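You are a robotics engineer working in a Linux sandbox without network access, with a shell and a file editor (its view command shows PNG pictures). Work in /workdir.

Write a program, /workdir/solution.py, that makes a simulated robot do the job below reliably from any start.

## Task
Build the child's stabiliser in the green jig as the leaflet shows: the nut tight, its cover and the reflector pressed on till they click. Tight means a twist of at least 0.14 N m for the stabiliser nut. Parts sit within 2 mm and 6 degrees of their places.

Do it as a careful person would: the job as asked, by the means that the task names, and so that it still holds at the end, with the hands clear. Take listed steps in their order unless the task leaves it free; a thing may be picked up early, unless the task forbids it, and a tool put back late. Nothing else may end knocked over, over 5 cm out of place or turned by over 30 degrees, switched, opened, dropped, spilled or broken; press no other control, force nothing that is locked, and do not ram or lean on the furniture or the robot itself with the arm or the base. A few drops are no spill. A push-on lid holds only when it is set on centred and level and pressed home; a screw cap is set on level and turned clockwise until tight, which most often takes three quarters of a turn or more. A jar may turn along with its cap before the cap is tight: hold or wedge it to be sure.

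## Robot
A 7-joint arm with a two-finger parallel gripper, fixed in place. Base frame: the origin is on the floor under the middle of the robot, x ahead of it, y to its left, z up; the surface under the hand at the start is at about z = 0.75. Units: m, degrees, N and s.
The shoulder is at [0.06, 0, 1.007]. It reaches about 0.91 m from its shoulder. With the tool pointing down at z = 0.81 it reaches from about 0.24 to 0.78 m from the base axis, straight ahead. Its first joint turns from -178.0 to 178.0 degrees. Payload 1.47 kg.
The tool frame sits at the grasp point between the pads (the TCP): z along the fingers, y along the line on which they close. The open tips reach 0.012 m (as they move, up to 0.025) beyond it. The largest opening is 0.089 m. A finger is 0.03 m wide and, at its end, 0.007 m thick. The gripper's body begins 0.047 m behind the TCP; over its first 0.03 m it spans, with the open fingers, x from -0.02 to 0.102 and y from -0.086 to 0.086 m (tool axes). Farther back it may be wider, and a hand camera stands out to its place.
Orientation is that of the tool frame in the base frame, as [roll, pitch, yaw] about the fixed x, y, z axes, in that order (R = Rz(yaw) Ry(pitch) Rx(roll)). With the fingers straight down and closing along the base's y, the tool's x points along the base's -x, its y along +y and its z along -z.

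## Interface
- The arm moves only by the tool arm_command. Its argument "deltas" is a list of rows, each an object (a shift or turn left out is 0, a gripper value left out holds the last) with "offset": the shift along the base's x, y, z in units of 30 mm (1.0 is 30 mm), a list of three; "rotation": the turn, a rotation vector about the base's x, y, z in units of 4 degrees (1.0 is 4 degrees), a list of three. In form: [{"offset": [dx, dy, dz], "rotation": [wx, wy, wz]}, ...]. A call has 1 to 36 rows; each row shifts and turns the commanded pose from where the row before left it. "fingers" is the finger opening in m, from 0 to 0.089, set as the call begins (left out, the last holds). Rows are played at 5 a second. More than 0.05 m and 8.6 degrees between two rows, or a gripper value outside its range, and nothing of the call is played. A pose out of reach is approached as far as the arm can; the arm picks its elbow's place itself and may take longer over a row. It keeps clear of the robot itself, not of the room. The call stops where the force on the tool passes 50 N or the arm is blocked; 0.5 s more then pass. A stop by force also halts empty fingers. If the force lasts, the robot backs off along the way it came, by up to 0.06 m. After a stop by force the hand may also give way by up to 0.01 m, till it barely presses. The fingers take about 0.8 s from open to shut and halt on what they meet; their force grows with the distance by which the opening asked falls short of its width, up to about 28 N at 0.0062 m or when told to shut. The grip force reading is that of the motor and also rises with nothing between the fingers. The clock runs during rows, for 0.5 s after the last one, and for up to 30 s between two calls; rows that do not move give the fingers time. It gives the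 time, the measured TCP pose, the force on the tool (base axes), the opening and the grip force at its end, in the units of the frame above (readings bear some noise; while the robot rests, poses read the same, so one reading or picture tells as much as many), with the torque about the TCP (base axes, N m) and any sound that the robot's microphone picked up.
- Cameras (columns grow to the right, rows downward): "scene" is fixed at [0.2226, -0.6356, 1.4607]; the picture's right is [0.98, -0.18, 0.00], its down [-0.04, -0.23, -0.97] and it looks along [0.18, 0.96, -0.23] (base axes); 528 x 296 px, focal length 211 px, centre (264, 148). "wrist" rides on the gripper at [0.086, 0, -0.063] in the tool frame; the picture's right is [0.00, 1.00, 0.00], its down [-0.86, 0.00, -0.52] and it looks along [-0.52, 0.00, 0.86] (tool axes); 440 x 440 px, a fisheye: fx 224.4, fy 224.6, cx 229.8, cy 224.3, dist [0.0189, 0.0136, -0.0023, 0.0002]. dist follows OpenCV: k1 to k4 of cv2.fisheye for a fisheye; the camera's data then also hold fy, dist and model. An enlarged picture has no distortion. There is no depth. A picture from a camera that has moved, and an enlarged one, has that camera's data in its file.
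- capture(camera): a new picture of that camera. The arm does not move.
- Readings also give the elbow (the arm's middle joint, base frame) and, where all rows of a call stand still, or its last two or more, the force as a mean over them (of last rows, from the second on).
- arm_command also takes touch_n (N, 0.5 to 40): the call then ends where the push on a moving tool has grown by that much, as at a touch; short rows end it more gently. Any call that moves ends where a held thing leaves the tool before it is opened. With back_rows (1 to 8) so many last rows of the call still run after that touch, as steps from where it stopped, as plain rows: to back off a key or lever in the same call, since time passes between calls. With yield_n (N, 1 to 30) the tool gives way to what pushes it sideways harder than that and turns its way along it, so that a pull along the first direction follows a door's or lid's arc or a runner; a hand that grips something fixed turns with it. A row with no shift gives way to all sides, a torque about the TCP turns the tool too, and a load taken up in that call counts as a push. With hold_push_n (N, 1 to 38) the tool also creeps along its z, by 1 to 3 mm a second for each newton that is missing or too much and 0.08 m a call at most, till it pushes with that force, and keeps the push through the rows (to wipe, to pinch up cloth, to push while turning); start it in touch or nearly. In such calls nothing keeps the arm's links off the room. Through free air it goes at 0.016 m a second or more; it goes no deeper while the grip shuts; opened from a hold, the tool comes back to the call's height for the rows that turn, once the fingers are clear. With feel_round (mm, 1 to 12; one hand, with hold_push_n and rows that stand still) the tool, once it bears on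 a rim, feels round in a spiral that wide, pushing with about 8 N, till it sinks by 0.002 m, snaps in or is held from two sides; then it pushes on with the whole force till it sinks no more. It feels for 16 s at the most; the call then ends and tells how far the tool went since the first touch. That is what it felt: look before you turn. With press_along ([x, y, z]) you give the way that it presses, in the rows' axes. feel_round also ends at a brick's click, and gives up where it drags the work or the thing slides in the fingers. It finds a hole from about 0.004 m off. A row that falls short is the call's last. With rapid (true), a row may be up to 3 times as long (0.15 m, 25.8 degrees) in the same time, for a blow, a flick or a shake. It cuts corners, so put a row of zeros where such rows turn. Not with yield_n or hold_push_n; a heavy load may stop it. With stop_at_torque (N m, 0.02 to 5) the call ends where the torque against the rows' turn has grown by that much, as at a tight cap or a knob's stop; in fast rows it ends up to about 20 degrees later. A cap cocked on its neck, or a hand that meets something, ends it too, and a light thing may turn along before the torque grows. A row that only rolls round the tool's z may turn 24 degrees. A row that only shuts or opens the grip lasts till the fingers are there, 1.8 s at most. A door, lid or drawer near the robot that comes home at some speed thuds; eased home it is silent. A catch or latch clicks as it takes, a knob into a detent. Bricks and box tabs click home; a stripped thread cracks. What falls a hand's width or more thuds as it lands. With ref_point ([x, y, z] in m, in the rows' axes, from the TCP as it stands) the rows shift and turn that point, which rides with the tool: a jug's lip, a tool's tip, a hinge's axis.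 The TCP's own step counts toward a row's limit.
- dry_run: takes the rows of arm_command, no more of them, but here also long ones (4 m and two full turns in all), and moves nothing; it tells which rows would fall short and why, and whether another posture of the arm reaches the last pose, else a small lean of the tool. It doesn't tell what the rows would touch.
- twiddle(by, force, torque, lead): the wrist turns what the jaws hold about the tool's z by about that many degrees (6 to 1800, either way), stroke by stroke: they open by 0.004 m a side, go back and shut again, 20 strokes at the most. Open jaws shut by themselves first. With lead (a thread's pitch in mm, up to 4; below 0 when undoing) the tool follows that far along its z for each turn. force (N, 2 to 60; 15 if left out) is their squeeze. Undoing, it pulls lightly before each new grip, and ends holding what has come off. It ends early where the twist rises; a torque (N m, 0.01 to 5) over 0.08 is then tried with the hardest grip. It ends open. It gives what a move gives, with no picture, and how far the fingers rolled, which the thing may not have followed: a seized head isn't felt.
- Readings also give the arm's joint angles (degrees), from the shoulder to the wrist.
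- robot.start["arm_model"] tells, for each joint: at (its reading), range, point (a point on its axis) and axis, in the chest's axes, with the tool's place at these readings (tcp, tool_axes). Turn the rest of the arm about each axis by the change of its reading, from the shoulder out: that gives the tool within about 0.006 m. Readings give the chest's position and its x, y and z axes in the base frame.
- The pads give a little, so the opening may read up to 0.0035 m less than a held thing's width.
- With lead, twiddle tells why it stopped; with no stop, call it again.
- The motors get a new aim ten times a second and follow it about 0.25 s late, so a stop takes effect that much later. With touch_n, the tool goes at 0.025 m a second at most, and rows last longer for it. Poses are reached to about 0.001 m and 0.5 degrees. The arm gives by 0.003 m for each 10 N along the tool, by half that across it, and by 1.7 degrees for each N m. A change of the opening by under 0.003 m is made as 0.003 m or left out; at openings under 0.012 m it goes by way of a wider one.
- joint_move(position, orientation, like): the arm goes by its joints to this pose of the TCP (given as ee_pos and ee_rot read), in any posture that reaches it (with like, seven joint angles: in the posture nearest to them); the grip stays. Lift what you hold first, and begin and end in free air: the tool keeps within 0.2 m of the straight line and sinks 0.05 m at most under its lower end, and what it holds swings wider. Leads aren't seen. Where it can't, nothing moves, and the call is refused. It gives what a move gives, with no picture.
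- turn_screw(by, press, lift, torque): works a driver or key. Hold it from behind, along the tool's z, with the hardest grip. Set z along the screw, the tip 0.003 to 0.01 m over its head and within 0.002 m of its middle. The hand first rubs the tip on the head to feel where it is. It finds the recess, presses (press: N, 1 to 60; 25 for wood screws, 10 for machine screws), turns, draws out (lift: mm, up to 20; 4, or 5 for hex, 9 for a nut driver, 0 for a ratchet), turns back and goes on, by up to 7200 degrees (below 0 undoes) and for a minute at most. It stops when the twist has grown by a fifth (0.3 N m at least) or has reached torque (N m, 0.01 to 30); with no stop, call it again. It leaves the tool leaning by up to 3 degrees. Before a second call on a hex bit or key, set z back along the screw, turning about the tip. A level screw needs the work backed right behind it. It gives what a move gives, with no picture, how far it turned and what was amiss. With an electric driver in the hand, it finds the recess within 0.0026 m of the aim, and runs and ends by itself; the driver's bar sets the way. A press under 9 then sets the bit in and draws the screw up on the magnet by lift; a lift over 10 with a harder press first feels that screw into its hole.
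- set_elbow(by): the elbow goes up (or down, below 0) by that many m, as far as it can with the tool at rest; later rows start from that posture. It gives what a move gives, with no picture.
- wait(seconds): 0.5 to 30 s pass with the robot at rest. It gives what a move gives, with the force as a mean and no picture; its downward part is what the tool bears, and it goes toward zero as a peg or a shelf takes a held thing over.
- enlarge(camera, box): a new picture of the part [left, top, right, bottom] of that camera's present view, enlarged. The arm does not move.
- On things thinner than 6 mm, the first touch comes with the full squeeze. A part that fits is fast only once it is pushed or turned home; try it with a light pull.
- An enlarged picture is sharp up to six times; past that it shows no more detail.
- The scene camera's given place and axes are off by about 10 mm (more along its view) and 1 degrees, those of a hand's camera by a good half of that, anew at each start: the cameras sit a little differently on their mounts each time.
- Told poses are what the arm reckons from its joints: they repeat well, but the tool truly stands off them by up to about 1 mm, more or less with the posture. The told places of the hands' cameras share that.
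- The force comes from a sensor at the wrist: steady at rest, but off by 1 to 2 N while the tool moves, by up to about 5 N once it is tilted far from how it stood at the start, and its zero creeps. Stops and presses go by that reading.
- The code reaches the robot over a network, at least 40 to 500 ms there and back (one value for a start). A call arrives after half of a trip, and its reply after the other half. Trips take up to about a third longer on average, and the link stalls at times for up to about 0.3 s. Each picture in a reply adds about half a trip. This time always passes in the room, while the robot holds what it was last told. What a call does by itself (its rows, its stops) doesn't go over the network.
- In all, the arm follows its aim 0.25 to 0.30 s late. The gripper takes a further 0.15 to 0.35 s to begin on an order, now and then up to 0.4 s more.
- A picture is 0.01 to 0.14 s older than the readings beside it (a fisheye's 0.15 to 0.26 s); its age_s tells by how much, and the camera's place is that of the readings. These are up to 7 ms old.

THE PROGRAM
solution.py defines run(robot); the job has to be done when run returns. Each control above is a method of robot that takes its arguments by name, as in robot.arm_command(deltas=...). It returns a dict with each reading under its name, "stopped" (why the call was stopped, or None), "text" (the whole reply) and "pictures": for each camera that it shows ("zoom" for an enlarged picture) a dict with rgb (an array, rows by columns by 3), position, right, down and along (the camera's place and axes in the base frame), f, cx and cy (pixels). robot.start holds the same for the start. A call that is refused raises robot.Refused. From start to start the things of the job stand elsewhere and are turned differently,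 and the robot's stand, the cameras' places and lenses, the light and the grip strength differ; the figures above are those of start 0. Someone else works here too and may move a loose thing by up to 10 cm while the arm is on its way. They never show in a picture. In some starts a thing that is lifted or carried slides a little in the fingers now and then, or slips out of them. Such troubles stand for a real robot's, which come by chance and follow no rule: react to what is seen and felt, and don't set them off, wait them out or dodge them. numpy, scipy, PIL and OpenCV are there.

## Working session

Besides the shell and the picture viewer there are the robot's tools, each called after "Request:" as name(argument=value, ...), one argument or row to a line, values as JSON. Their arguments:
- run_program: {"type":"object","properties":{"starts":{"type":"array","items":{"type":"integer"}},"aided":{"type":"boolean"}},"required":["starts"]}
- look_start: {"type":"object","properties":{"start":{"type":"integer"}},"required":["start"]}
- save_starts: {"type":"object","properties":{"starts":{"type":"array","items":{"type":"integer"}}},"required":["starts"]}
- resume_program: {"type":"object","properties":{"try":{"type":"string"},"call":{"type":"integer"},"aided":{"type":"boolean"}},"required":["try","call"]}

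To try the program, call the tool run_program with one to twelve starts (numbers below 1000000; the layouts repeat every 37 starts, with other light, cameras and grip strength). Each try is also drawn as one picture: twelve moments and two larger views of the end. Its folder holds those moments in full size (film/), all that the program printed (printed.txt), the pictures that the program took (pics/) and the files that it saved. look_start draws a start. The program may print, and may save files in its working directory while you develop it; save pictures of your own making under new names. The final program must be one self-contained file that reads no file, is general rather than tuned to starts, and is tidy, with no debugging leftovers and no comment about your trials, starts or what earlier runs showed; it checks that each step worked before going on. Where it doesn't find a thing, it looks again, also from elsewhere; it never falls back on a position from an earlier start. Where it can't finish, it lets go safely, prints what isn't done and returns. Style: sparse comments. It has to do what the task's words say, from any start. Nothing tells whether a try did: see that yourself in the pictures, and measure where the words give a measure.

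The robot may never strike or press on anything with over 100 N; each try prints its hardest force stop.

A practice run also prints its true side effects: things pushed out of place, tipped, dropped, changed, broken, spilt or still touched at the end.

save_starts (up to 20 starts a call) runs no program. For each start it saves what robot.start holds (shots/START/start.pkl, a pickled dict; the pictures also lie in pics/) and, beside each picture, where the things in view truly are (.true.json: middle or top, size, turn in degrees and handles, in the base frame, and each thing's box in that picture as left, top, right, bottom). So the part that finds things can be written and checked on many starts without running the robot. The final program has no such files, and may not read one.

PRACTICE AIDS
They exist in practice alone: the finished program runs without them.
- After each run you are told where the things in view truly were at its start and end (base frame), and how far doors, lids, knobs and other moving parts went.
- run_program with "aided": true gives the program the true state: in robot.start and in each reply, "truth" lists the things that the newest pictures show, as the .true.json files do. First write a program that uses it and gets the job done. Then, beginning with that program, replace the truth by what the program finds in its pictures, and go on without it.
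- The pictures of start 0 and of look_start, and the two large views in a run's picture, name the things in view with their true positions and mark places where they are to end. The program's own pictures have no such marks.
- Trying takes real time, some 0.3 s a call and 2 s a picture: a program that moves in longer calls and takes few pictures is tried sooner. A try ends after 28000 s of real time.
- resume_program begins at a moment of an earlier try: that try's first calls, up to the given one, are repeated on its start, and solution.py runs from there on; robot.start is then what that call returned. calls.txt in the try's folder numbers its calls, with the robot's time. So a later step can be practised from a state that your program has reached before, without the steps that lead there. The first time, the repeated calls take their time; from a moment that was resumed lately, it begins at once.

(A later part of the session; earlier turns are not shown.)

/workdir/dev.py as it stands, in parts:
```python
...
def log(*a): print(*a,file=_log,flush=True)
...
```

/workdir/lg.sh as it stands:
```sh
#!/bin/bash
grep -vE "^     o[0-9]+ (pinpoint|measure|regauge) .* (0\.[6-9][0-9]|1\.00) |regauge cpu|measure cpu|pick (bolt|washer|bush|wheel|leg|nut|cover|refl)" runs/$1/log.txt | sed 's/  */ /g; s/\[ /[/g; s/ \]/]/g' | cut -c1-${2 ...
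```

```bash
cd /workdir && ./lg.sh 032_start0 170 | head -120
```

```text
 calibrate cpu 3.1 (array([459.9, 346.6, 749.8]), np.float64(-44.9))
 survey cpu 34.7 bolt[-186,38,0] wash[322,-66,20] wash[276,-66,20] wash[231,-68,20] bush[23,-72,0] whee[-279,157,0] leg[232,34,20] nut[-232,-40,0] cove[-126,32,0] refl[42
 plan_pick cpu 0.4 reflector angles [100. 0.] gap 37 room 5.7 pad [0. 0. 20.9]
[120s] put_down
 plan_rest cpu 0.1 [-108. -34.9 0.] lean 0 tool [130. 4.]
 push 3 foot [-108.2 -35.4 -0.6] F [0.3 -0.1 0.4] gap 22.9
 plan_pick cpu 0.1 bolt angles [122. 0.] gap 24 room 8.0 pad [0. 0. 10.9]
[146s] insert bolt
 CHAOS drop bolt [-167. 34. 34.]
 TROUBLE in insert chaos s1
[155s] seek bolt
 o012 LOCATE bolt guess [-152.9 32.3 0.] 0.55 [-153.2 32.6 39.7] true-est [-0.4 -0.8 -7.5] tilt 0 est 180
 plan_pick cpu 0.1 reflector angles [110. 0.] gap 37 room 8.0 pad [0. 0. 20.9]
 o013 measure bolt 0.27 [-152.9 35.8 72.2] lean 180 moved [-0.2 0.1 -0.]
 plan_pick cpu 0.2 bolt angles [121. 52.] gap 24 room 5.9 pad [-9. -0. 10.9]
 o014 pinpoint bolt 0.20 [-152.9 36.3 72.] lean 180 moved [-0.1 0.5 0.2]
 o015 pinpoint bolt 0.17 [-153. 36.4 72.] lean 180 moved [0.1 0.1 0.1]
 o016 pinpoint bolt 0.21 [-152.5 35.9 55.9] lean 176 moved [-3.7 0.1 2.4]
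 o017 pinpoint bolt 0.20 [-152.5 35.9 55.9] lean 176 moved [0. -0. 0.]
 TROUBLE in pick the bolt is no longer where it was s2
[196s] seek bolt
 o018 LOCATE bolt guess [-153.3 27.9 0.] 0.56 [-153.3 32.5 39.7] true-est [-0.2 -0.8 -7.5] tilt 0 est 180
 plan_pick cpu 0.1 reflector angles [110. 0.] gap 37 room 8.0 pad [0. 0. 20.9]
 o019 measure bolt 0.33 [-152.6 35.7 72.2] lean 180 moved [-0.4 0.8 -0.1]
 plan_pick cpu 0.6 bolt angles [-49. 45.] gap 24 room 7.6 pad [5. -0. 18.4]
 o020 pinpoint bolt 0.26 [-152.5 35.3 72.2] lean 180 moved [0.1 0.4 0.1]
 o021 pinpoint bolt 0.26 [-152.5 35.3 72.2] lean 180 moved [0. 0. 0.]
 o022 pinpoint bolt 0.24 [-152.6 35.4 75.1] lean 179 moved [-0.7 0.2 0.8]
 o023 pinpoint bolt 0.36 [-152.6 35.3 75.1] lean 179 moved [-0. 0.1 -0.]
[254s] put_down
 plan_rest cpu 1.8 [-329. 18.8 16.2] lean 100 tool [135. -34.]
 reply 260.7 stopped in row 16: the held thing left the tool; the commanded pose is now the measured one {} 
 TROUBLE in put_down the move ended early s3
[264s] seek bolt
 POSTURE False [-5. 46. 71. 86. -14. 71. -78.] [31. 76. -108.]
 POSTURE True [-15. 33. 65. 134. -10. 17. -56.] [62. 30. -116.]
 o024 LOCATE bolt guess [-218.6 51.8 0.] 0.64 [-218.1 55.9 6.5] true-est [0.2 -0.1 0.7] tilt 94 est 94
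 plan_pick cpu 0.1 reflector angles [110. 0.] gap 37 room 8.0 pad [0. 0. 20.9]
 plan_pick cpu 0.0 bolt angles [42. 0.] gap 24 room 8.0 pad [0. 0. 20.6]
 o026 pinpoint bolt 0.58 [-219.9 23.5 10.1] lean 94 moved [-0. -0.1 -1.]
[327s] put_down
 plan_rest cpu 0.8 [-291.4 18.9 1.7] lean 10 tool [134. 84.]
 reply 333.4 stopped in row 22: the arm was blocked (forearm on something outside); the commanded pose is now the measured {'the forearm leant on something, up to 15 N': 
 TROUBLE in put_down the move ended early s4
 reply 334.4 {'the forearm leant on something, up to 8 N': ''} 
[334s] put_down
 plan_rest cpu 1.0 [-291.4 18.9 1.7] lean 10 tool [134. 84.]
 reply 337.0 stopped in row 5: the arm was blocked (forearm on something outside); the commanded pose is now the measured o {'the forearm leant on something, up to 59 N':
 TROUBLE in put_down the move ended early s5
 reply 338.1 {'the forearm leant on something, up to 9 N': '', 'hardest press of base, trunk or arm so 
[338s] put_down
 plan_rest cpu 1.1 [-291.4 18.9 1.7] lean 10 tool [134. 84.]
 reply 341.0 {'the forearm leant on something, up to 27 N': '', 'hardest press of base, trunk or arm so 
 reply 342.8 stopped in row 6: the arm was blocked (forearm on something outside); the commanded pose is now the measured o {'the forearm leant on something, up to 58 N':
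 push 3 foot [-292.6 23.5 22.3] F [0.8 -0.3 -0.6] gap 10.1
 reply 344.6 {'the forearm leant on something, up to 6 N': '', 'hardest press of base, trunk or arm so 
 reply 345.9 {'the forearm leant on something, up to 6 N': '', 'hardest press of base, trunk or arm so 
 reply 348.0 {'the forearm leant on something, up to 6 N': '', 'hardest press of base, trunk or arm so 
 plan_pick cpu 0.1 reflector angles [110. 0.] gap 37 room 8.0 pad [0. 0. 20.9]
 POSTURE False [-13. 99. 80. 107. -12. 38. -95.] [88. 85. -154.]
 reply 351.4 {'hardest press of base, trunk or arm so far': '58 N'} 
 o028 measure bolt 0.32 [-277.9 22.2 -0.] lean 0 moved [-0.1 0.1 0.]
 o029 measure bolt 0.21 [-286.3 22.5 1.7] lean 0 moved [-0.8 1.1 -0.2]
 TROUBLE in measure the bolt is not where it seemed to be s6
 TROUBLE in pick the bolt is not where it seemed to be 
 reply 353.1 {'hardest press of base, trunk or arm so far': '58 N'} 
[353s] seek bolt
 reply 355.9 {'hardest press of base, trunk or arm so far': '58 N'} 
 POSTURE False [9. 47. 65. 97. -31. 60. -65.] [18. 56. -98.]
 reply 359.9 {'hardest press of base, trunk or arm so far': '58 N'} 
 reply 363.5 {'hardest press of base, trunk or arm so far': '58 N'} 
 reply 368.4 {'hardest press of base, trunk or arm so far': '58 N'} 
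 reply 370.9 {'hardest press of base, trunk or arm so far': '58 N'} 
 o030 LOCATE bolt guess [-257.4 23.1 0.] 0.59 [-254. 22.7 6.8] true-est [0. -0. 0.4] tilt 94 est 95
 plan_pick cpu 0.2 reflector angles [110. 0.] gap 37 room 8.0 pad [0. 0. 20.9]
 reply 391.4 {'hardest press of base, trunk or arm so far': '58 N'} 
 plan_pick cpu 0.0 bolt angles [133. 20.] gap 24 room 8.0 pad [-12. 0. 21.5]
 reply 394.6 {'hardest press of base, trunk or arm so far': '58 N'} 
 reply 396.7 {'hardest press of base, trunk or arm so far': '58 N'} 
 reply 399.9 {'hardest press of base, trunk or arm so far': '58 N'} 
 reply 401.6 {'hardest press of base, trunk or arm so far': '58 N'} 
 reply 403.8 {'hardest press of base, trunk or arm so far': '58 N'} 
 reply 405.9 {'hardest press of base, trunk or arm so far': '58 N'} 
[406s] put_down
 plan_rest cpu 1.6 [-329.5 19.1 9.7] lean 90 tool [135. 15.]
 reply 409.6 {'hardest press of base, trunk or arm so far': '58 N'} 
 reply 411.9 stopped in row 8: the force on the tool changed by as much as was asked; the commanded pose now lies on the ro {'hardest press of base, trunk or arm so far':
 push 3 foot [-329.4 19.2 6.5] F [0.4 -0.4 0.5] gap 9.5
 reply 413.9 {'hardest press of base, trunk or arm so far': '58 N'} 
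 reply 415.0 {'hardest press of base, trunk or arm so far': '58 N'} 
 reply 417.0 {'hardest press of base, trunk or arm so far': '58 N'} 
[417s] seek bolt
 reply 420.1 {'hardest press of base, trunk or arm so far': '58 N'} 
 reply 423.3 {'hardest press of base, trunk or arm so far': '58 N'} 
 reply 426.5 {'hardest press of base, trunk or arm so far': '58 N'} 
 reply 430.6 {'hardest press of base, trunk or arm so far': '58 N'} 
 reply 434.8 {'hardest press of base, trunk or arm so far': '58 N'} 
 o034 LOCATE bolt guess [-302.1 19.4 0.] 0.59 [-297.2 19.8 7.8] true-est [-0.3 -0.4 -0.6] tilt 94 est 93
 reply 453.2 {'hardest press of base, trunk or arm so far': '58 N'} 
 o035 measure bolt 0.55 [-329.6 19.7 9.7] lean 93 moved [0.4 -0.2 0.1]
 plan_pick cpu 0.0 bolt angles [135. 60.] gap 24 room 8.0 pad [-12. -0. 21.1]
 reply 456.2 {'hardest press of base, trunk or arm so far': '58 N'} 
 reply 459.1 {'hardest press of base, trunk or arm so far': '58 N'} 
 reply 462.4 {'hardest press of base, trunk or arm so far': '58 N'} 
 reply 464.0 {'hardest press of base, trunk or arm so far': '58 N'} 
 reply 466.0 {'hardest press of base, trunk or arm so far': '58 N'} 
 reply 468.1 {'hardest press of base, trunk or arm so far': '58 N'} 
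[468s] put_down
 plan_rest cpu 0.1 [-297. 19. 0.] lean 0 tool [135. -33.]
 reply 472.6 {'hardest press of base, trunk or arm so far': '58 N'} 
 reply 474.6 stopped in row 7: the force on the tool changed by as much as was asked; the commanded pose now lies on the ro {'hardest press of base, trunk or arm so far':
 push 3 foot [-296.6 18.9 0.3] F [0.6 -0.4 0.6] gap 9.5
 reply 476.4 {'hardest press of base, trunk or arm so far': '58 N'} 
 reply 477.5 {'hardest press of base, trunk or arm so far': '58 N'} 
 reply 479.6 {'hardest press of base, trunk or arm so far': '58 N'} 
 reply 482.5 {'hardest press of base, trunk or arm so far': '58 N'} 
 plan_pick cpu 0.1 bolt angles [134. 0.] gap 24 room 8.0 pad [0. 0. 10.9]
 reply 484.9 {'hardest press of base, trunk or arm so far': '58 N'} 
 reply 486.9 {'hardest press of base, trunk or arm so far': '58 N'} 
 reply 490.1 {'hardest press of base, trunk or arm so far': '58 N'} 
```

```bash
cd /workdir && cat > lg.sh <<'E'
#!/bin/bash
grep -vE "^     o[0-9]+ (pinpoint|measure|regauge) .* (0\.[6-9][0-9]|1\.00) |regauge cpu|measure cpu|pick (bolt|washer|bush|wheel|leg|nut|cover|refl)|reply [0-9.]+ +\{'hardest|survey cpu|calibrate cpu" runs/$1/log.txt | sed 's/  */ /g; s/\[ /[/g; s/ \]/]/g' | cut -c1-${2:-130}
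E
./lg.sh 032_start0 150 | sed -n '/insert first washer/,$p' | head -30; echo; ./lg.sh 032_start7 150 | head -70
```

```text
[536s] insert first washer
 CHAOS drop washer [77. -55. 69.]
 TROUBLE in insert chaos s7
[547s] seek washer
 o051 LOCATE washer guess [103.8 -15.1 8.] 0.55 [103.9 -15. 9.5] true-est [-0.8 -0.6 -0.3] tilt 0 est 3
 plan_pick cpu 0.1 reflector angles [110. 0.] gap 37 room 8.0 pad [0. 0. 20.9]
 o052 measure washer 0.57 [104.5 -15.6 7.7] lean 0 moved [-0.2 0.1 0.2]
 plan_pick cpu 2.6 washer None
 plan_pick cpu 3.1 washer None
 TROUBLE in pick the hand cannot get at the washer s8
[579s] seek washer
 o053 LOCATE washer guess [103.4 -14.8 8.] 0.67 [104.1 -15.4 9.] true-est [-0.8 -0.2 0.2] tilt 0 est 0
 plan_pick cpu 0.1 reflector angles [110. 0.] gap 37 room 8.0 pad [0. 0. 20.9]
 plan_pick cpu 4.1 washer None
 plan_pick cpu 4.2 washer None
 TROUBLE in pick the hand cannot get at the washer s9
[612s] seek washer
 o055 LOCATE washer guess [104.2 -15.4 8.] 0.62 [103.8 -15.3 9.1] true-est [-0.6 -0.5 0.] tilt 0 est 3
 plan_pick cpu 0.1 reflector angles [110. 0.] gap 37 room 8.0 pad [0. 0. 20.9]
 plan_pick cpu 2.8 washer None
 plan_pick cpu 3.2 washer None
 TROUBLE in pick the hand cannot get at the washer s10
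[645s] seek washer
 o057 LOCATE washer guess [104.8 -15. 8.] 0.72 [103.7 -15.4 9.3] true-est [-0.4 -0.5 -0.1] tilt 0 est 2
 plan_pick cpu 0.1 reflector angles [110. 0.] gap 37 room 8.0 pad [0. 0. 20.9]
 plan_pick cpu 2.8 washer None
 plan_pick cpu 3.3 washer None
 TROUBLE in pick the hand cannot get at the washer s11
[676s] seek washer
 o059 LOCATE washer guess [104.4 -15.8 8.] 0.73 [103.6 -15.4 9.8] true-est [-0.4 -0.5 -0.6] tilt 0 est 2

 plan_pick cpu 4.7 reflector None
 plan_pick cpu 0.4 reflector angles [130. 0.] gap 37 room 5.6 pad [-5. 0. 20.9]
[125s] put_down
 plan_rest cpu 0.1 [-99. -53. 0.] lean 0 tool [130. -0.]
 CHAOS drop reflector [-99. -53. 18.]
 TROUBLE in put_down chaos s1
[136s] seek reflector
 o006 LOCATE reflector guess [-98.7 -53.6 0.] 0.63 [-99.5 -53.6 7.6] true-est [0.1 0.4 -0.6] tilt 0 est 10
 plan_pick cpu 0.1 reflector angles [-173. 0.] gap 37 room 8.0 pad [0. 0. 20.9]
 plan_pick cpu 0.1 bolt angles [87. 0.] gap 24 room 8.0 pad [0. 0. 10.9]
[181s] insert bolt
 CHAOS drop bolt [93. -76. 28.]
 TROUBLE in insert chaos s2
[190s] seek bolt
 o012 LOCATE bolt guess [85.2 -73.1 0.] 0.50 [84. -67.7 40.5] true-est [-0.8 1. -8.4] tilt 0 est 180
 plan_pick cpu 0.1 reflector angles [-173. 0.] gap 37 room 8.0 pad [0. 0. 20.9]
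 o013 measure bolt 0.26 [84.7 -63.3 72.9] lean 180 moved [0.4 0.3 0.1]
 plan_pick cpu 0.1 bolt angles [100. 60.] gap 24 room 8.0 pad [-0. 0. 11.9]
 o014 pinpoint bolt 0.26 [84.7 -63.3 72.7] lean 180 moved [-0.2 0. 0.1]
 o015 pinpoint bolt 0.31 [84.7 -63.3 72.7] lean 180 moved [-0. -0. -0.]
 push 5 tip [75.4 -56.9 19.] F [0.6 -0.7 2.9] gap 23.7
 TROUBLE in pick the fingers met something beside the bolt s3
[249s] seek bolt
 o016 LOCATE bolt guess [79.2 -68.9 0.] 0.52 [84.3 -67.5 39.8] true-est [-0.1 1.1 -7.7] tilt 0 est 180
 plan_pick cpu 0.1 reflector angles [-173. 0.] gap 37 room 8.0 pad [0. 0. 20.9]
 o017 measure bolt 0.18 [85.6 -64.5 72.2] lean 180 moved [0.6 -0.1 0.2]
 plan_pick cpu 0.4 bolt angles [93. 38.] gap 24 room 8.0 pad [0. 0. 12.8]
 o018 pinpoint bolt 0.17 [85.8 -64.1 72.2] lean 180 moved [0.1 0.4 0.2]
 o019 pinpoint bolt 0.21 [85.8 -63.9 72.2] lean 180 moved [0. 0.1 0.]
 o020 pinpoint bolt 0.29 [86.4 -63.9 57.2] lean 179 moved [-2.8 0.8 3.3]
 o021 pinpoint bolt 0.35 [86.4 -63.8 57.2] lean 179 moved [0. 0. 0.]
 push 5 tip [81.1 -59.6 9.5] F [0.1 -1.4 1.7] gap 23.7
 TROUBLE in pick the fingers met something beside the bolt s4
[305s] seek bolt
 o022 LOCATE bolt guess [83.5 -61.5 0.] 0.52 [85. -65.7 40.6] true-est [-0.9 1.3 -8.5] tilt 0 est 180
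 plan_pick cpu 0.1 reflector angles [-173. 0.] gap 37 room 8.0 pad [0. 0. 20.9]
 o023 measure bolt 0.25 [86. -61.7 73.1] lean 180 moved [0.1 -0.7 0.]
 plan_pick cpu 0.5 bolt angles [-18. 45.] gap 24 room 8.0 pad [-9. 0. 10.9]
 o024 pinpoint bolt 0.22 [85.7 -61.3 73.] lean 180 moved [-0.1 -0.5 0.]
 o025 pinpoint bolt 0.23 [85.7 -61.2 73.] lean 180 moved [0. -0.1 0.]
 o026 pinpoint bolt 0.22 [85.7 -61.4 74.1] lean 179 moved [-2.4 -0.5 2.2]
 o027 pinpoint bolt 0.22 [85.7 -61.4 74.1] lean 179 moved [0. -0.1 0.]
 TROUBLE in pick the bolt is no longer where it was s5
[350s] seek bolt
 o028 LOCATE bolt guess [88.5 -64.9 0.] 0.55 [84.8 -65.9 40.5] true-est [-0.5 1.3 -8.5] tilt 0 est 180
 plan_pick cpu 0.1 reflector angles [-173. 0.] gap 37 room 8.0 pad [0. 0. 20.9]
 o029 measure bolt 0.22 [83.4 -64. 73.] lean 180 moved [0.3 -0.9 0.1]
 plan_pick cpu 0.4 bolt angles [-93. 45.] gap 24 room 7.5 pad [-5. 0. 10.9]
 o030 pinpoint bolt 0.16 [83.6 -63.6 73.] lean 180 moved [-0. -0.4 -0.1]
 o031 pinpoint bolt 0.13 [83.6 -63.6 73.] lean 180 moved [0. -0.1 0.]
 o032 pinpoint bolt 0.29 [82.8 -62.5 59.] lean 178 moved [-2.4 -0.6 0.6]
 o033 pinpoint bolt 0.15 [82.7 -62.2 59.] lean 178 moved [-0.1 -0.1 -0.1]
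 TROUBLE in pick the bolt is no longer where it was s6
[394s] seek bolt
 o034 LOCATE bolt guess [86.1 -70.6 0.] 0.51 [84.7 -65.6 40.6] true-est [-0.7 0.9 -8.5] tilt 0 est 180
 plan_pick cpu 0.1 reflector angles [-173. 0.] gap 37 room 8.0 pad [0. 0. 20.9]
 o035 measure bolt 0.19 [85.7 -62.2 73.1] lean 180 moved [-0.1 -0.1 -0.]
 plan_pick cpu 0.3 bolt angles [-36. 45.] gap 24 room 8.0 pad [-9. 0. 10.9]
 o036 pinpoint bolt 0.15 [85.6 -62.1 72.9] lean 180 moved [-0.1 -0.1 0.1]
 o037 pinpoint bolt 0.12 [85.6 -62.1 72.9] lean 180 moved [0. -0. 0.]
 o038 pinpoint bolt 0.30 [86.1 -61.2 62.1] lean 178 moved [1. -0.7 -0.3]
 o039 pinpoint bolt 0.29 [86.1 -61.3 62.1] lean 178 moved [0. 0.1 -0.]
 TROUBLE in pick the bolt is no longer where it was s7
[435s] seek bolt
 o040 LOCATE bolt guess [81.1 -68.4 0.] 0.53 [84.6 -65.7 40.3] true-est [-0.6 1. -8.2] tilt 0 est 180
 plan_pick cpu 0.1 reflector angles [-173. 0.] gap 37 room 8.0 pad [0. 0. 20.9]
 o041 measure bolt 0.26 [84.5 -62. 72.8] lean 180 moved [0.7 -0.2 0.2]
 plan_pick cpu 0.4 bolt angles [-7. 30.] gap 24 room 8.0 pad [0. 0. 11.3]
 o042 pinpoint bolt 0.29 [84.4 -62. 72.8] lean 180 moved [-0.1 -0.1 -0.1]
 o043 pinpoint bolt 0.30 [84.3 -62. 72.8] lean 180 moved [-0. -0. -0.]
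```

```bash
cd /workdir && ./lg.sh 032_start9 150 | grep -v "plan_pick cpu.* reflector" | head -90
```

```text
 plan_pick cpu 0.2 bolt angles [28. 30.] gap 24 room 8.0 pad [0. 0. 12.7]
[109s] insert bolt
 CHAOS drop bolt [-209. 75. 27.]
 TROUBLE in insert chaos s1
[120s] seek bolt
 o006 LOCATE bolt guess [-217.3 104.6 0.] 0.67 [-217.1 105. 6.7] true-est [1.8 -0.3 0.8] tilt 94 est 94
 plan_pick cpu 0.0 bolt angles [51. 0.] gap 24 room 8.0 pad [0. 0. 20.5]
[170s] put_down
 plan_rest cpu 1.3 [-164.8 23.1 1.7] lean 10 tool [15. 84.]
 push 3 foot [-164.4 22.7 -0.] F [-0.3 -0.8 0.8] gap 10.0
 plan_pick cpu 0.1 bolt angles [136. 0.] gap 24 room 8.0 pad [0. 0. 10.9]
[203s] insert bolt
 push 4 foot [0.1 0.1 12.4] F [0.2 -0.2 1.6] gap 10.0
 o017 find_on_axis bolt 0.91 [-0.3 -0. 12.2] lean 0 moved [0.3 -0. 0.1]
 plan_pick cpu 0.1 washer angles [120. 0.] gap 39 room 7.7 pad [0. 0. 20.4]
[236s] insert first washer
 push 4 foot [0.6 0.4 75.9] F [0. -0.5 0.2] gap 24.8
 reply 271.6 {'the tool went since the first touch': [0.0, -0.0013, -0.0001]} 
 push feel foot [1. -0.6 20.6] F [-0.6 -2.1 9.] gap 24.8
 push 4 foot [1. -0.5 20.6] F [0.3 -0.6 1.1] gap 24.8
 o025 find_on_axis washer 0.78 [-0.7 -0.5 19.2] lean 0 moved [0.4 -0.1 -0.4]
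 plan_pick cpu 0.1 bush angles [140. 0.] gap 29 room 8.0 pad [0. 0. 11.]
[292s] insert bush
 push 4 foot [-0.3 0.3 21.7] F [0.5 -0.3 0.9] gap 15.2
 o033 find_on_axis bush 0.75 [0.4 -0.1 21.9] lean 0 moved [0.3 -0.1 -0.]
 plan_pick cpu 0.1 wheel angles [150. 0.] gap 44 room 8.0 pad [0. 0. 17.7]
[333s] insert wheel
 push 4 foot [-0.3 -0.2 20.8] F [0.3 -0.2 0.7] gap 29.2
 o041 find_on_axis wheel 0.78 [-0.1 -0.8 20.8] lean 0 moved [0.1 -0.1 -0.4]
 plan_pick cpu 0.3 washer angles [130. 0.] gap 39 room 7.6 pad [0. 0. 20.4]
[376s] insert second washer
 CHAOS drop washer [1. -1. 95.]
 TROUBLE in insert chaos s2
 o047 find_on_axis washer 0.22 [0.2 1. 58.7] lean 0 moved [0.3 0.4 -0.5]
 o048 check_assembly washer 0.74 [-0.4 0.3 73.7] lean 36 moved [0.8 0.1 -0.3]
 plan_pick cpu 0.0 washer angles [8. 38.] gap 39 room 7.3 pad [0. 0. 21.]
[422s] insert second washer
 o055 find_on_axis washer 0.79 [-0.8 -0.1 56.2] lean 0 moved [0.1 -0.1 -0.5]
 plan_pick cpu 0.1 leg angles [135. 0.] gap 40 room 5.5 pad [0. 0. 15.9]
 POSTURE False [-44. 30. 69. 117. -17. 51. -74.] [19. 51. -103.]
[463s] insert leg
 CHAOS drop leg [27. 3. 111.]
 TROUBLE in insert chaos s3
 POSTURE False [-74. 36. 107. 148. -13. 31. -57.] [46. 42. -109.]
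 o061 find_on_axis leg 0.33 [0.2 -0.4 55.8] lean 0 moved [-0. -0.1 0.7]
 o062 check_assembly leg 0.32 [-0.4 -0.6 57.] lean 12 moved [-0.6 -0.3 3.5]
[488s] seek leg
 o063 LOCATE leg guess [88.5 -4. 8.] 0.58 [57.4 -1.4 54.2] true-est [32.6 -30.1 23.3] tilt 2 est 135
 o064 measure leg 0.48 [-7. -3.3 14.7] lean 135 moved [-0.9 0. -0.8]
 plan_pick cpu 0.1 leg angles [137. 20.] gap 40 room 1.4 pad [0. -0. 18.3]
 plan_pick cpu 0.1 leg angles [137. 20.] gap 33 room 1.4 ROUGH pad [0. -0. 18.3]
[557s] put_down
 plan_rest cpu 1.2 [-227. 1.2 13.] lean 90 tool [135. -23.]
[572s] seek leg
 reply 589.3 {'OOR': "row 10 (row 10: the arm would meet the robot's body; short by 0.01 m and 7.0 degr [-54. -24. 140. 125. -16. 19. 65.]
 o067 LOCATE leg guess [-187.4 62.8 0.] 0.31 [-136.4 54.5 23.8] true-est [6.3 -5.5 -10.3] tilt 90 est 79
 POSTURE False [-54. -24. 140. 125. -16. 19. 65.] [-51. 27. 97.]
 o068 LOCATE leg guess [-84.8 55.2 0.] 0.38 [-15.1 1.6 60.1] true-est [-111.2 133.6 -46.6] tilt 90 est 40
 o069 measure leg 0.28 [29.1 -33.8 9.9] lean 40 moved [-0.5 0. -0.4]
 plan_pick cpu 0.0 leg None
 plan_pick cpu 0.0 leg None
 TROUBLE in pick the hand cannot get at the leg s4
[645s] seek leg
 o070 LOCATE leg guess [26. -9.9 41.8] 0.28 [20.2 -27.1 49.] true-est [-116. 178.8 -35.5] tilt 90 est 79
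 o071 LOCATE leg guess [-153.5 17.8 0.] 0.34 [-187.8 52.3 38.3] true-est [-24.8 -24.3 -24.8] tilt 90 est 73
 o072 LOCATE leg guess [42.9 16. 41.8] 0.30 [33.2 13.6 55.6] true-est [-153.9 159.2 -42.1] tilt 90 est 94
 o073 LOCATE leg guess [-188. 20.2 0.] 0.81 [-188.9 16.5 13.3] true-est [1.3 0.3 0.2] tilt 90 est 90
 POSTURE False [30. 46. 64. 98. -46. 66. 72.] [-0. 52. 45.]
 o074 measure leg 0.45 [-267.4 16.1 13.5] lean 90 moved [-0.3 1.9 -0.1]
 plan_pick cpu 0.0 leg angles [150. 38.] gap 40 room 8.0 pad [-5. -0. 17.7]
 TROUBLE in pick the leg is not in the fingers s5
[841s] seek leg
 POSTURE True [16. 86. 77. 94. -56. 50. -54.] [55. 48. -123.]
 o077 LOCATE leg guess [-185.7 25.8 0.] 0.69 [-185.2 27.4 12.6] true-est [1. 0.2 0.9] tilt 90 est 90
 o078 measure leg 0.46 [-259.7 5.6 12.6] lean 90 moved [-1.6 1.2 -0.5]
 plan_pick cpu 0.0 leg angles [166. 20.] gap 40 room 8.0 pad [-0. -0. 18.4]
 TROUBLE in pick the leg is not in the fingers s6
[914s] seek leg
 o081 LOCATE leg guess [-198.8 29.6 0.] 0.36 [-173.3 49.2 24.3] true-est [-14.9 -0.8 -10.8] tilt 90 est 109
 o082 measure leg 0.34 [-109. 91.6 31.8] lean 109 moved [0.7 0.9 0.2]
 plan_pick cpu 0.2 leg angles [4. 52.] gap 40 room 8.0 pad [-9. -0. 10.9]
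 o083 pinpoint leg 0.41 [-108.3 91.9 29.5] lean 109 moved [-1.4 0.4 1.9]
 o084 pinpoint leg 0.47 [-108.3 92. 29.5] lean 109 moved [0. -0.1 0.1]
 TROUBLE in pick the leg is not in the fingers s7
[978s] seek leg
 o085 LOCATE leg guess [-201.3 30.1 0.] 0.43 [-163.3 63.4 10.7] true-est [-31.9 -4.8 2.8] tilt 90 est 90
 o086 measure leg 0.38 [-103.7 105.7 7.5] lean 90 moved [1.6 -2.5 0.4]
 plan_pick cpu 0.1 leg None
 plan_pick cpu 0.2 leg angles [7. 30.] gap 51 room 2.4 ROUGH pad [-5. 9. 20.9]
 o087 pinpoint leg 0.41 [-103.7 104.4 6.5] lean 90 moved [-1.3 0.7 0.4]
```

```bash
cd /workdir && ./lg.sh 032_start12 150 | grep -v "plan_pick cpu.* reflector" | grep -v pinpoint | head -90; ./lg.sh 032_start14 150 | head -40
```

```text
 plan_pick cpu 0.2 nut angles [80. 0.] gap 31 room 8.0 pad [5. -0. 21.1]
[118s] put_down
 plan_rest cpu 0.2 [-108. -34.9 0.] lean 0 tool [140. -0.]
 push 3 foot [-108.2 -34.1 -0.7] F [-0.1 0. 0.6] gap 22.8
 plan_pick cpu 0.1 bolt angles [85. 0.] gap 24 room 8.0 pad [0. 0. 10.9]
[148s] insert bolt
 reply 150.2 stopped in row 5: the held thing left the tool; the commanded pose is now the measured one {} 
 TROUBLE in insert the move ended early s1
[153s] seek bolt
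 o011 LOCATE bolt guess [215.8 -54.9 0.] 0.52 [209.6 -54.4 40.4] true-est [0. 0.1 -8.7] tilt 0 est 180
 plan_pick cpu 0.3 nut angles [80. 0.] gap 31 room 8.0 pad [5. -0. 21.1]
 o012 measure bolt 0.20 [209.8 -50.5 72.9] lean 180 moved [0.3 0.3 0.1]
 plan_pick cpu 0.2 bolt angles [99. 60.] gap 24 room 8.0 pad [-0. -0. 12.]
 push 5 tip [202.4 -44.5 12.9] F [-0.1 -0.1 0.9] gap 23.7
 TROUBLE in pick the fingers met something beside the bolt s2
[203s] seek bolt
 o017 LOCATE bolt guess [209.9 -58.5 0.] 0.50 [209.7 -53.7 39.3] true-est [0.4 -0.3 -7.6] tilt 0 est 180
 plan_pick cpu 0.3 nut angles [80. 0.] gap 31 room 8.0 pad [5. -0. 21.1]
 o018 measure bolt 0.15 [209.3 -49.9 71.8] lean 180 moved [0.2 0. 0.1]
 plan_pick cpu 0.2 bolt angles [82. 52.] gap 24 room 8.0 pad [0. 0. 14.3]
 TROUBLE in pick the bolt is no longer where it was s3
[251s] seek bolt
 o023 LOCATE bolt guess [205.7 -55.1 0.] 0.49 [209.7 -53.8 40.1] true-est [0.5 -0.2 -8.3] tilt 0 est 180
 plan_pick cpu 0.5 nut angles [80. 0.] gap 31 room 8.0 pad [5. -0. 21.1]
 o024 measure bolt 0.22 [209.3 -57.9 72.6] lean 180 moved [0.8 -0.7 0.2]
 plan_pick cpu 0.3 bolt angles [116. 52.] gap 24 room 8.0 pad [-5. -0. 10.9]
 TROUBLE in pick the bolt is no longer where it was s4
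[295s] seek bolt
 o029 LOCATE bolt guess [208.3 -50.1 0.] 0.50 [209.9 -53.8 40.1] true-est [0.4 -0.1 -8.3] tilt 0 est 180
 plan_pick cpu 0.4 nut angles [80. 0.] gap 31 room 8.0 pad [5. -0. 21.1]
 o030 measure bolt 0.15 [214.4 -53.7 72.6] lean 180 moved [-0. 0.4 -0.]
 plan_pick cpu 0.4 bolt angles [136. 45.] gap 24 room 8.0 pad [-0. -0. 12.8]
 TROUBLE in pick the bolt is no longer where it was s5
[340s] seek bolt
 POSTURE False [-32. 53. 55. 88. -2. 81. -118.] [31. 88. -144.]
 POSTURE False [-77. 14. 87. 150. 42. 18. -98.] [69. 29. -128.]
 o035 LOCATE bolt guess [213.4 -52.9 0.] 0.42 [209.9 -54. 39.1] true-est [0.5 -0. -7.3] tilt 0 est 180
 plan_pick cpu 0.4 nut angles [80. 0.] gap 31 room 8.0 pad [5. -0. 21.1]
 o036 measure bolt 0.15 [214.4 -54.1 71.6] lean 180 moved [0.1 0.4 0.]
 plan_pick cpu 0.3 bolt angles [95. 38.] gap 24 room 8.0 pad [0. -0. 13.6]
 TROUBLE in pick the bolt is no longer where it was s6
[385s] seek bolt
 o041 LOCATE bolt guess [210.8 -58. 0.] 0.52 [209.6 -53.9 40.1] true-est [0.6 -0.2 -8.3] tilt 0 est 180
 plan_pick cpu 0.3 nut angles [80. 0.] gap 31 room 8.0 pad [5. -0. 21.1]
 o042 measure bolt 0.21 [209.6 -58.2 72.6] lean 180 moved [-0.2 -0.1 -0.]
 plan_pick cpu 0.4 bolt angles [157. 38.] gap 24 room 7.7 pad [0. -0. 12.3]
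 TROUBLE in pick the bolt is no longer where it was s7
[422s] seek bolt
 o047 LOCATE bolt guess [206.4 -55.6 0.] 0.52 [209.8 -53.8 39.6] true-est [0.4 -0.2 -7.8] tilt 0 est 180
 plan_pick cpu 0.3 nut angles [80. 0.] gap 31 room 8.0 pad [5. -0. 21.1]
 o048 measure bolt 0.15 [214.1 -53.6 72.1] lean 180 moved [-0.2 -0. -0.]
 plan_pick cpu 0.3 bolt angles [77. 30.] gap 24 room 8.0 pad [0. 0. 12.1]
 TROUBLE in pick the bolt is no longer where it was s8
[463s] seek bolt
 o053 LOCATE bolt guess [207.2 -50.8 0.] 0.51 [210. -54.2 39.8] true-est [0.6 0.2 -8.] tilt 0 est 180
 plan_pick cpu 0.3 nut angles [80. 0.] gap 31 room 8.0 pad [5. -0. 21.1]
 o054 measure bolt 0.20 [208.9 -57.7 72.2] lean 180 moved [0.1 0.1 0.]
 plan_pick cpu 0.5 bolt angles [116. 30.] gap 24 room 8.0 pad [0. 0. 11.9]
 push 5 tip [202. -55. 7.4] F [0. -0.2 1.4] gap 24.4
 TROUBLE in pick the fingers met something beside the bolt s9
[516s] seek bolt
 POSTURE False [-44. 42. 62. 114. -9. 51. -97.] [35. 57. -131.]
 POSTURE False [-64. 37. 66. 126. -6. 41. -93.] [40. 50. -131.]
 o059 LOCATE bolt guess [212.8 -52.5 0.] 0.49 [209.4 -54.6 41.2] true-est [0.3 0.1 -9.4] tilt 0 est 180
 plan_pick cpu 0.5 nut angles [80. 0.] gap 31 room 8.0 pad [5. -0. 21.1]
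 o060 measure bolt 0.14 [209.1 -50.7 73.7] lean 180 moved [0.3 0.3 0.1]
 plan_pick cpu 0.8 bolt angles [76. 52.] gap 24 room 8.0 pad [-5. -0. 10.9]
 TROUBLE in pick the bolt is no longer where it was s10
[560s] seek bolt
 o065 LOCATE bolt guess [211.1 -58.8 0.] 0.53 [209.1 -54.8 39.6] true-est [0.6 0. -7.8] tilt 0 est 180
 plan_pick cpu 0.4 nut angles [80. 0.] gap 31 room 8.0 pad [5. -0. 21.1]
 o066 measure bolt 0.16 [213.6 -54.5 72.1] lean 180 moved [-0.4 0.4 -0.1]
 plan_pick cpu 0.5 bolt angles [99. 60.] gap 24 room 8.0 pad [-5. -0. 10.9]
 TROUBLE in pick the bolt is no longer where it was s11
[601s] seek bolt
 o071 LOCATE bolt guess [205.4 -58.8 0.] 0.66 [209. -54.7 33.] true-est [0.6 -0.1 -1.3] tilt 0 est 0
 plan_pick cpu 0.4 nut angles [80. 0.] gap 31 room 8.0 pad [5. -0. 21.1]
 plan_pick cpu 0.3 bolt angles [67. 0.] gap 24 room 8.0 pad [0. 0. 10.9]
[650s] insert bolt
 CHAOS drop bolt [181. -54. 30.]
 TROUBLE in insert chaos s12
[658s] seek bolt
 o076 LOCATE bolt guess [162.1 -53.3 0.] 0.51 [164.6 -55.2 40.7] true-est [0.4 -0.1 -8.9] tilt 0 est 0
 plan_pick cpu 0.4 nut angles [80. 0.] gap 31 room 8.0 pad [5. -0. 21.1]
 o077 measure bolt 0.57 [164.9 -55.8 8.2] lean 0 moved [0. -0.3 0.]
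 plan_pick cpu 0.4 bolt angles [88. 0.] gap 24 room 8.0 pad [0. 0. 10.9]
 o082 regauge bolt 0.55 [165. -54.6 0.2] lean 0 moved [0.4 0.2 0.]
 o083 regauge bolt 0.58 [164.5 -54.2 -0.1] lean 1 moved [0.8 0.4 0.1]
[709s] insert bolt
 push 4 foot [-0.5 0. 12.2] F [0.4 -0.6 0.6] gap 9.9
 plan_pick cpu 0.1 nut angles [103. 0.] gap 31 room 8.0 pad [0. 0. 21.1]
[120s] put_down
 plan_rest cpu 0.1 [-135. -44. 0.] lean 0 tool [135. 0.]
 CHAOS drop nut [-35. -61. 38.]
 TROUBLE in put_down chaos s1
[130s] seek nut
 o006 LOCATE nut guess [-38.8 -59.7 0.] 0.77 [-37.7 -59.1 4.2] true-est [-0.9 0. 0.1] tilt 0 est 0
 plan_pick cpu 0.4 reflector angles [110. 0.] gap 37 room 5.6 pad [0. 0. 20.9]
[178s] put_down
 plan_rest cpu 0.2 [-117. 10.1 0.] lean 0 tool [140. 1.]
 push 3 foot [-117. 10. 0.1] F [0.2 0.3 0.4] gap 22.8
 plan_pick cpu 0.1 nut angles [59. 0.] gap 31 room 8.0 pad [0. 0. 21.1]
 o013 pinpoint nut 0.50 [-37.6 -59.1 0.8] lean 0 moved [-0. -0. -0.6]
 o014 pinpoint nut 0.00 [-37.6 -59.1 0.8] lean 0 moved [0. 0. 0.]
 o015 pinpoint nut 0.50 [-37.6 -59.1 1.] lean 0 moved [-0.1 -0. -12.4]
 o016 pinpoint nut 0.00 [-37.6 -59.1 1.] lean 0 moved [-0. -0. -0.]
 TROUBLE in pick the nut is no longer where it was s2
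[199s] seek nut
 o017 LOCATE nut guess [-34.9 -22. 8.] 0.50 [-33.5 -26.3 5.5] true-est [-8.2 -75.2 -1.2] tilt 0 est 85
 plan_pick cpu 0.1 reflector angles [130. 0.] gap 37 room 8.0 pad [0. 0. 20.9]
 o018 measure nut 0.51 [-33.4 -30. 5.1] lean 85 moved [0.1 0. 0.]
 plan_pick cpu 0.0 nut None
 plan_pick cpu 1.1 nut None
 TROUBLE in pick the hand cannot get at the nut s3
[231s] seek nut
 o019 LOCATE nut guess [-36.1 -23.1 8.] 0.38 [-33.7 -25.7 4.9] true-est [-8.4 -75.7 -0.6] tilt 0 est 88
 plan_pick cpu 0.1 reflector angles [130. 0.] gap 37 room 8.0 pad [0. 0. 20.9]
 plan_pick cpu 0.0 nut None
 plan_pick cpu 1.7 nut None
 TROUBLE in pick the hand cannot get at the nut s4
[267s] seek nut
 POSTURE False [-67. -39. 117. 105. 39. 61. 19.] [-0. 51. 45.]
 o021 LOCATE nut guess [-34.7 -21.4 8.] 0.45 [-37.1 -21.2 4.5] true-est [-9.2 -81.3 -0.2] tilt 0 est 84
 plan_pick cpu 0.2 reflector angles [130. 0.] gap 37 room 8.0 pad [0. 0. 20.9]
 plan_pick cpu 0.0 nut None
 plan_pick cpu 2.0 nut None
 TROUBLE in pick the hand cannot get at the nut s5
[299s] seek nut
 o023 LOCATE nut guess [-34.2 -21.9 8.] 0.45 [-37.4 -20.9 6.2] true-est [-9.2 -81.8 -1.9] tilt 0 est 88
 plan_pick cpu 0.1 reflector angles [130. 0.] gap 37 room 8.0 pad [0. 0. 20.9]
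```

```bash
cd /workdir && ./lg.sh 032_start11 170 | grep -v "plan_pick cpu.* reflector" | grep -v pinpoint | grep -vE "push 4|find_on_axis .* 0.[6-9]" | head -100; ./lg.sh 032_start12 150 | tail -12; tail -5 runs/032_start12/calls.txt | cut -c1-300
```

```text
 plan_pick cpu 0.4 cover angles [70. 0.] gap 40 room 8.0 pad [9. 0. 17.9]
 plan_pick cpu 0.1 bolt angles [112. 0.] gap 24 room 8.0 pad [0. 0. 10.9]
[122s] insert bolt
 CHAOS drop bolt [-24. -45. 20.]
 TROUBLE in insert chaos s1
[128s] seek bolt
 o006 LOCATE bolt guess [-22. -49.6 0.] 0.52 [-24.7 -48.6 33.1] true-est [-0.6 0.3 -1.9] tilt 0 est 0
 plan_pick cpu 0.3 cover angles [70. 0.] gap 40 room 8.0 pad [9. 0. 17.9]
 plan_pick cpu 0.1 bolt angles [113. 0.] gap 24 room 8.0 pad [0. 0. 10.9]
 o011 regauge bolt 0.53 [-22.4 -49.2 -4.9] lean 5 moved [0.6 -0.1 0.5]
[183s] insert bolt
 o012 regauge bolt 0.29 [-0.8 -0.1 32.6] lean 1 moved [-0.5 0.4 0.]
 o013 regauge bolt 0.30 [17.2 -2.6 18.6] lean 23 moved [0.4 0. -0.1]
 TROUBLE in regauge the bolt sits badly in the fingers s2
 TROUBLE in insert the bolt sits badly in the fingers 
[187s] put_down
 plan_rest cpu 0.1 [-180. -8. 0.] lean 0 tool [133. -0.]
 push 3 foot [-179.9 -7. 17.4] F [0.1 0.2 -0.5] gap 9.2
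 plan_pick cpu 0.5 cover angles [70. 0.] gap 40 room 8.0 pad [9. 0. 17.9]
 o014 measure bolt 0.27 [-169.1 -9.3 0.] lean 0 moved [-0.1 0.4 -0.]
 o015 measure bolt 0.24 [-184.8 -9.7 0.] lean 0 moved [-0.1 -0.1 -0.]
 TROUBLE in measure the bolt is not where it seemed to be s3
 TROUBLE in pick the bolt is not where it seemed to be 
[202s] seek bolt
 POSTURE False [4. 19. 55. 137. 34. 20. -92.] [64. 30. -122.]
 o016 LOCATE bolt guess [-184.3 -3.7 0.] 0.51 [-185.8 -3.3 6.3] true-est [-0.7 0.4 -0.1] tilt 94 est 95
 plan_pick cpu 0.4 cover angles [70. 0.] gap 40 room 8.0 pad [9. 0. 17.9]
 plan_pick cpu 0.0 bolt angles [127. -20.] gap 24 room 8.0 pad [12. 0. 21.9]
[258s] put_down
 plan_rest cpu 0.1 [-198. -8. 0.] lean 0 tool [1. 75.]
 push 3 foot [-196.8 -7.2 -1.1] F [0.3 0.1 0.4] gap 10.1
 plan_pick cpu 0.2 bolt angles [129. 0.] gap 24 room 8.0 pad [0. 0. 10.9]
[293s] insert bolt
 plan_pick cpu 0.3 cover angles [-110. 0.] gap 40 room 8.0 pad [-9. -0. 17.9]
 plan_pick cpu 0.3 washer angles [90. 0.] gap 39 room 8.0 pad [-5. 0. 20.4]
[330s] insert first washer
 CHAOS drop washer [215. -38. 72.]
 TROUBLE in insert chaos s4
[340s] seek washer
 o033 LOCATE washer guess [214.5 14.6 0.] 0.77 [213.6 15.6 0.1] true-est [-0.7 1.2 0.2] tilt 180 est 0
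 plan_pick cpu 0.3 cover angles [-110. 0.] gap 40 room 8.0 pad [-9. -0. 17.9]
 plan_pick cpu 0.2 washer angles [-40. 0.] gap 39 room 8.0 pad [0. 0. 22.9]
 reply 383.7 stopped in row 2: the force on the tool passed its limit at 50 N (the readings are from after the stop); the c {} 
 TROUBLE in pick the washer is not in the fingers s5
[389s] seek washer
 o037 LOCATE washer guess [214.4 21.1 0.] 0.60 [213.4 23.3 0.7] lean 0
 plan_pick cpu 0.5 cover angles [-110. 0.] gap 40 room 8.0 pad [-9. -0. 17.9]
 plan_pick cpu 0.2 washer angles [115. 0.] gap 39 room 8.0 pad [-9. -0. 22.9]
 TROUBLE in pick the washer is no longer where it was s6
[427s] seek washer
 o043 LOCATE washer guess [197.3 -2.9 0.] 0.72 [199. -3. -0.1] true-est [-1.2 1. 0.4] tilt 180 est 0
 plan_pick cpu 0.5 cover angles [-110. 0.] gap 40 room 8.0 pad [-9. -0. 17.9]
 plan_pick cpu 0.3 washer angles [180. 0.] gap 39 room 8.0 pad [12. 0. 22.9]
 push 5 tip [207.6 6. 0.2] F [-0.2 -0.7 0.8] gap 39.6
[469s] insert first washer
 plan_pick cpu 0.3 cover angles [-110. 0.] gap 40 room 8.0 pad [-9. -0. 17.9]
 plan_pick cpu 0.1 bush angles [130. 0.] gap 29 room 8.0 pad [0. 0. 11.]
[512s] insert bush
 CHAOS drop bush [-154. 52. 47.]
 TROUBLE in insert chaos s7
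[522s] seek bush
 o056 LOCATE bush guess [-140.4 60.4 0.] 0.67 [-140.3 65.9 16.7] true-est [-0.7 0.6 -0.5] tilt 47 est 46
 plan_pick cpu 0.3 cover angles [-110. 0.] gap 40 room 8.0 pad [-9. -0. 17.9]
 plan_pick cpu 0.0 bush None
 plan_pick cpu 0.6 bush angles [42. 30.] gap 22 room 1.8 ROUGH pad [9. 0. 15.8]
[567s] put_down
 plan_rest cpu 0.9 [-147.1 7. 1.9] lean 15 tool [-1. 61.]
 push 3 foot [-146.8 7. 2.6] F [-0.5 -1.1 0.9] gap 15.1
[578s] seek bush
 o060 LOCATE bush guess [-148.4 5.9 0.] 0.69 [-145.7 7.4 16.8] true-est [-0.6 0.2 -0.5] tilt 0 est 0
 plan_pick cpu 0.1 bush angles [130. 0.] gap 29 room 8.0 pad [0. 0. 11.]
[625s] insert bush
 plan_pick cpu 0.5 cover angles [-110. 0.] gap 40 room 8.0 pad [-9. -0. 17.9]
 plan_pick cpu 0.2 wheel angles [90. 10.] gap 44 room 8.0 pad [0. -0. 20.2]
[669s] insert wheel
 plan_pick cpu 0.2 washer angles [110. 0.] gap 39 room 8.0 pad [0. 0. 20.4]
[716s] insert second washer
 o084 measure leg 0.57 [248.6 30.7 20.4] lean 0 moved [1. 0.4 -0.1]
 o085 measure leg 0.57 [248.6 30.7 20.4] lean 0 moved [0.8 0.3 -0.2]
 plan_pick cpu 0.0 leg angles [133. 0.] gap 40 room 5.4 pad [0. 0. 15.9]
[762s] insert leg
 CHAOS drop leg [19. 2. 103.]
 TROUBLE in insert chaos s8
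 o091 find_on_axis leg 0.54 [0.9 0.2 59.2] lean 0 moved [1.2 0.3 -2.1]
 plan_pick cpu 0.1 washer angles [70. 0.] gap 39 room 8.0 pad [0. 0. 20.4]
[805s] insert third washer
 plan_pick cpu 0.1 nut angles [152. 0.] gap 31 room 8.0 pad [0. 0. 21.1]
[842s] insert nut
 reply 932.3 {'fingers rolled': 1200.0, 'strokes': 7} 
 reply 1016.6 the twist at the wrist rose to the torque asked for {'fingers rolled': 973.0, 'strokes': 8} 
 plan_pick cpu 0.5 cover angles [-110. 0.] gap 40 room 8.0 pad [-9. -0. 17.9]
[1040s] insert cover
 reply 1067.3 {'heard': 'snap'} 
 push 30 foot [0.6 2.2 64.] F [-3.7 -5.9 20.3] gap 24.8
[1071s] press_home cover
[1092s] insert reflector
 CHAOS drop reflector [375. 73. 74.]
 TROUBLE in insert chaos s9
[1106s] seek reflector
 o123 LOCATE reflector guess [389.7 -39.3 0.] 0.21 [384.8 -49.5 12.7] true-est [170.2 46.2 -1.5] tilt 75 est 19
 POSTURE False [-63. -40. 86. 100. 40. 85. 47.] [-0. 72. 76.]
 o102 LOCATE bush guess [9.4 -39.7 0.] 0.74 [8.9 -40.2 7.2] true-est [-0.1 0.2 -0.4] tilt 90 est 88
 plan_pick cpu 0.5 nut angles [80. 0.] gap 31 room 8.0 pad [9. 0. 21.1]
 plan_pick cpu 0.2 reflector angles [120. 0.] gap 37 room 8.0 pad [0. 0. 20.9]
 POSTURE False [-72. -56. 120. 91. 21. 71. 107.] [-25. 72. 139.]
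 plan_pick cpu 0.0 bush None
 plan_pick cpu 1.5 bush angles [150. -20.] gap 76 room 1.5 ROUGH pad [5. 27. 22.4]
 POSTURE False [-66. -40. 115. 110. 26. 59. 97.] [-16. 56. 128.]
[864s] put_down
 plan_rest cpu 0.4 [-180.7 -54.2 0.6] lean 5 tool [15. 63.]
 push 3 foot [32.5 -63.8 5.8] F [0. -0.1 0.8] gap 15.2
END 0 bolt[-0.5, 0.2, 44.8] washer[0.2, 0.9, 19.8] bush[20.7, -63.5, 6.8] wheel[-284.7, 35.6, 15.8] washer[331.8, -63.5, 20.8] leg[281.0, 19.9, 39.8] 
344 870.6 s arm_command
345 874.2 s arm_command
346 877.0 s arm_command
347 879.5 s arm_command
348 879.6 s enlarge
```

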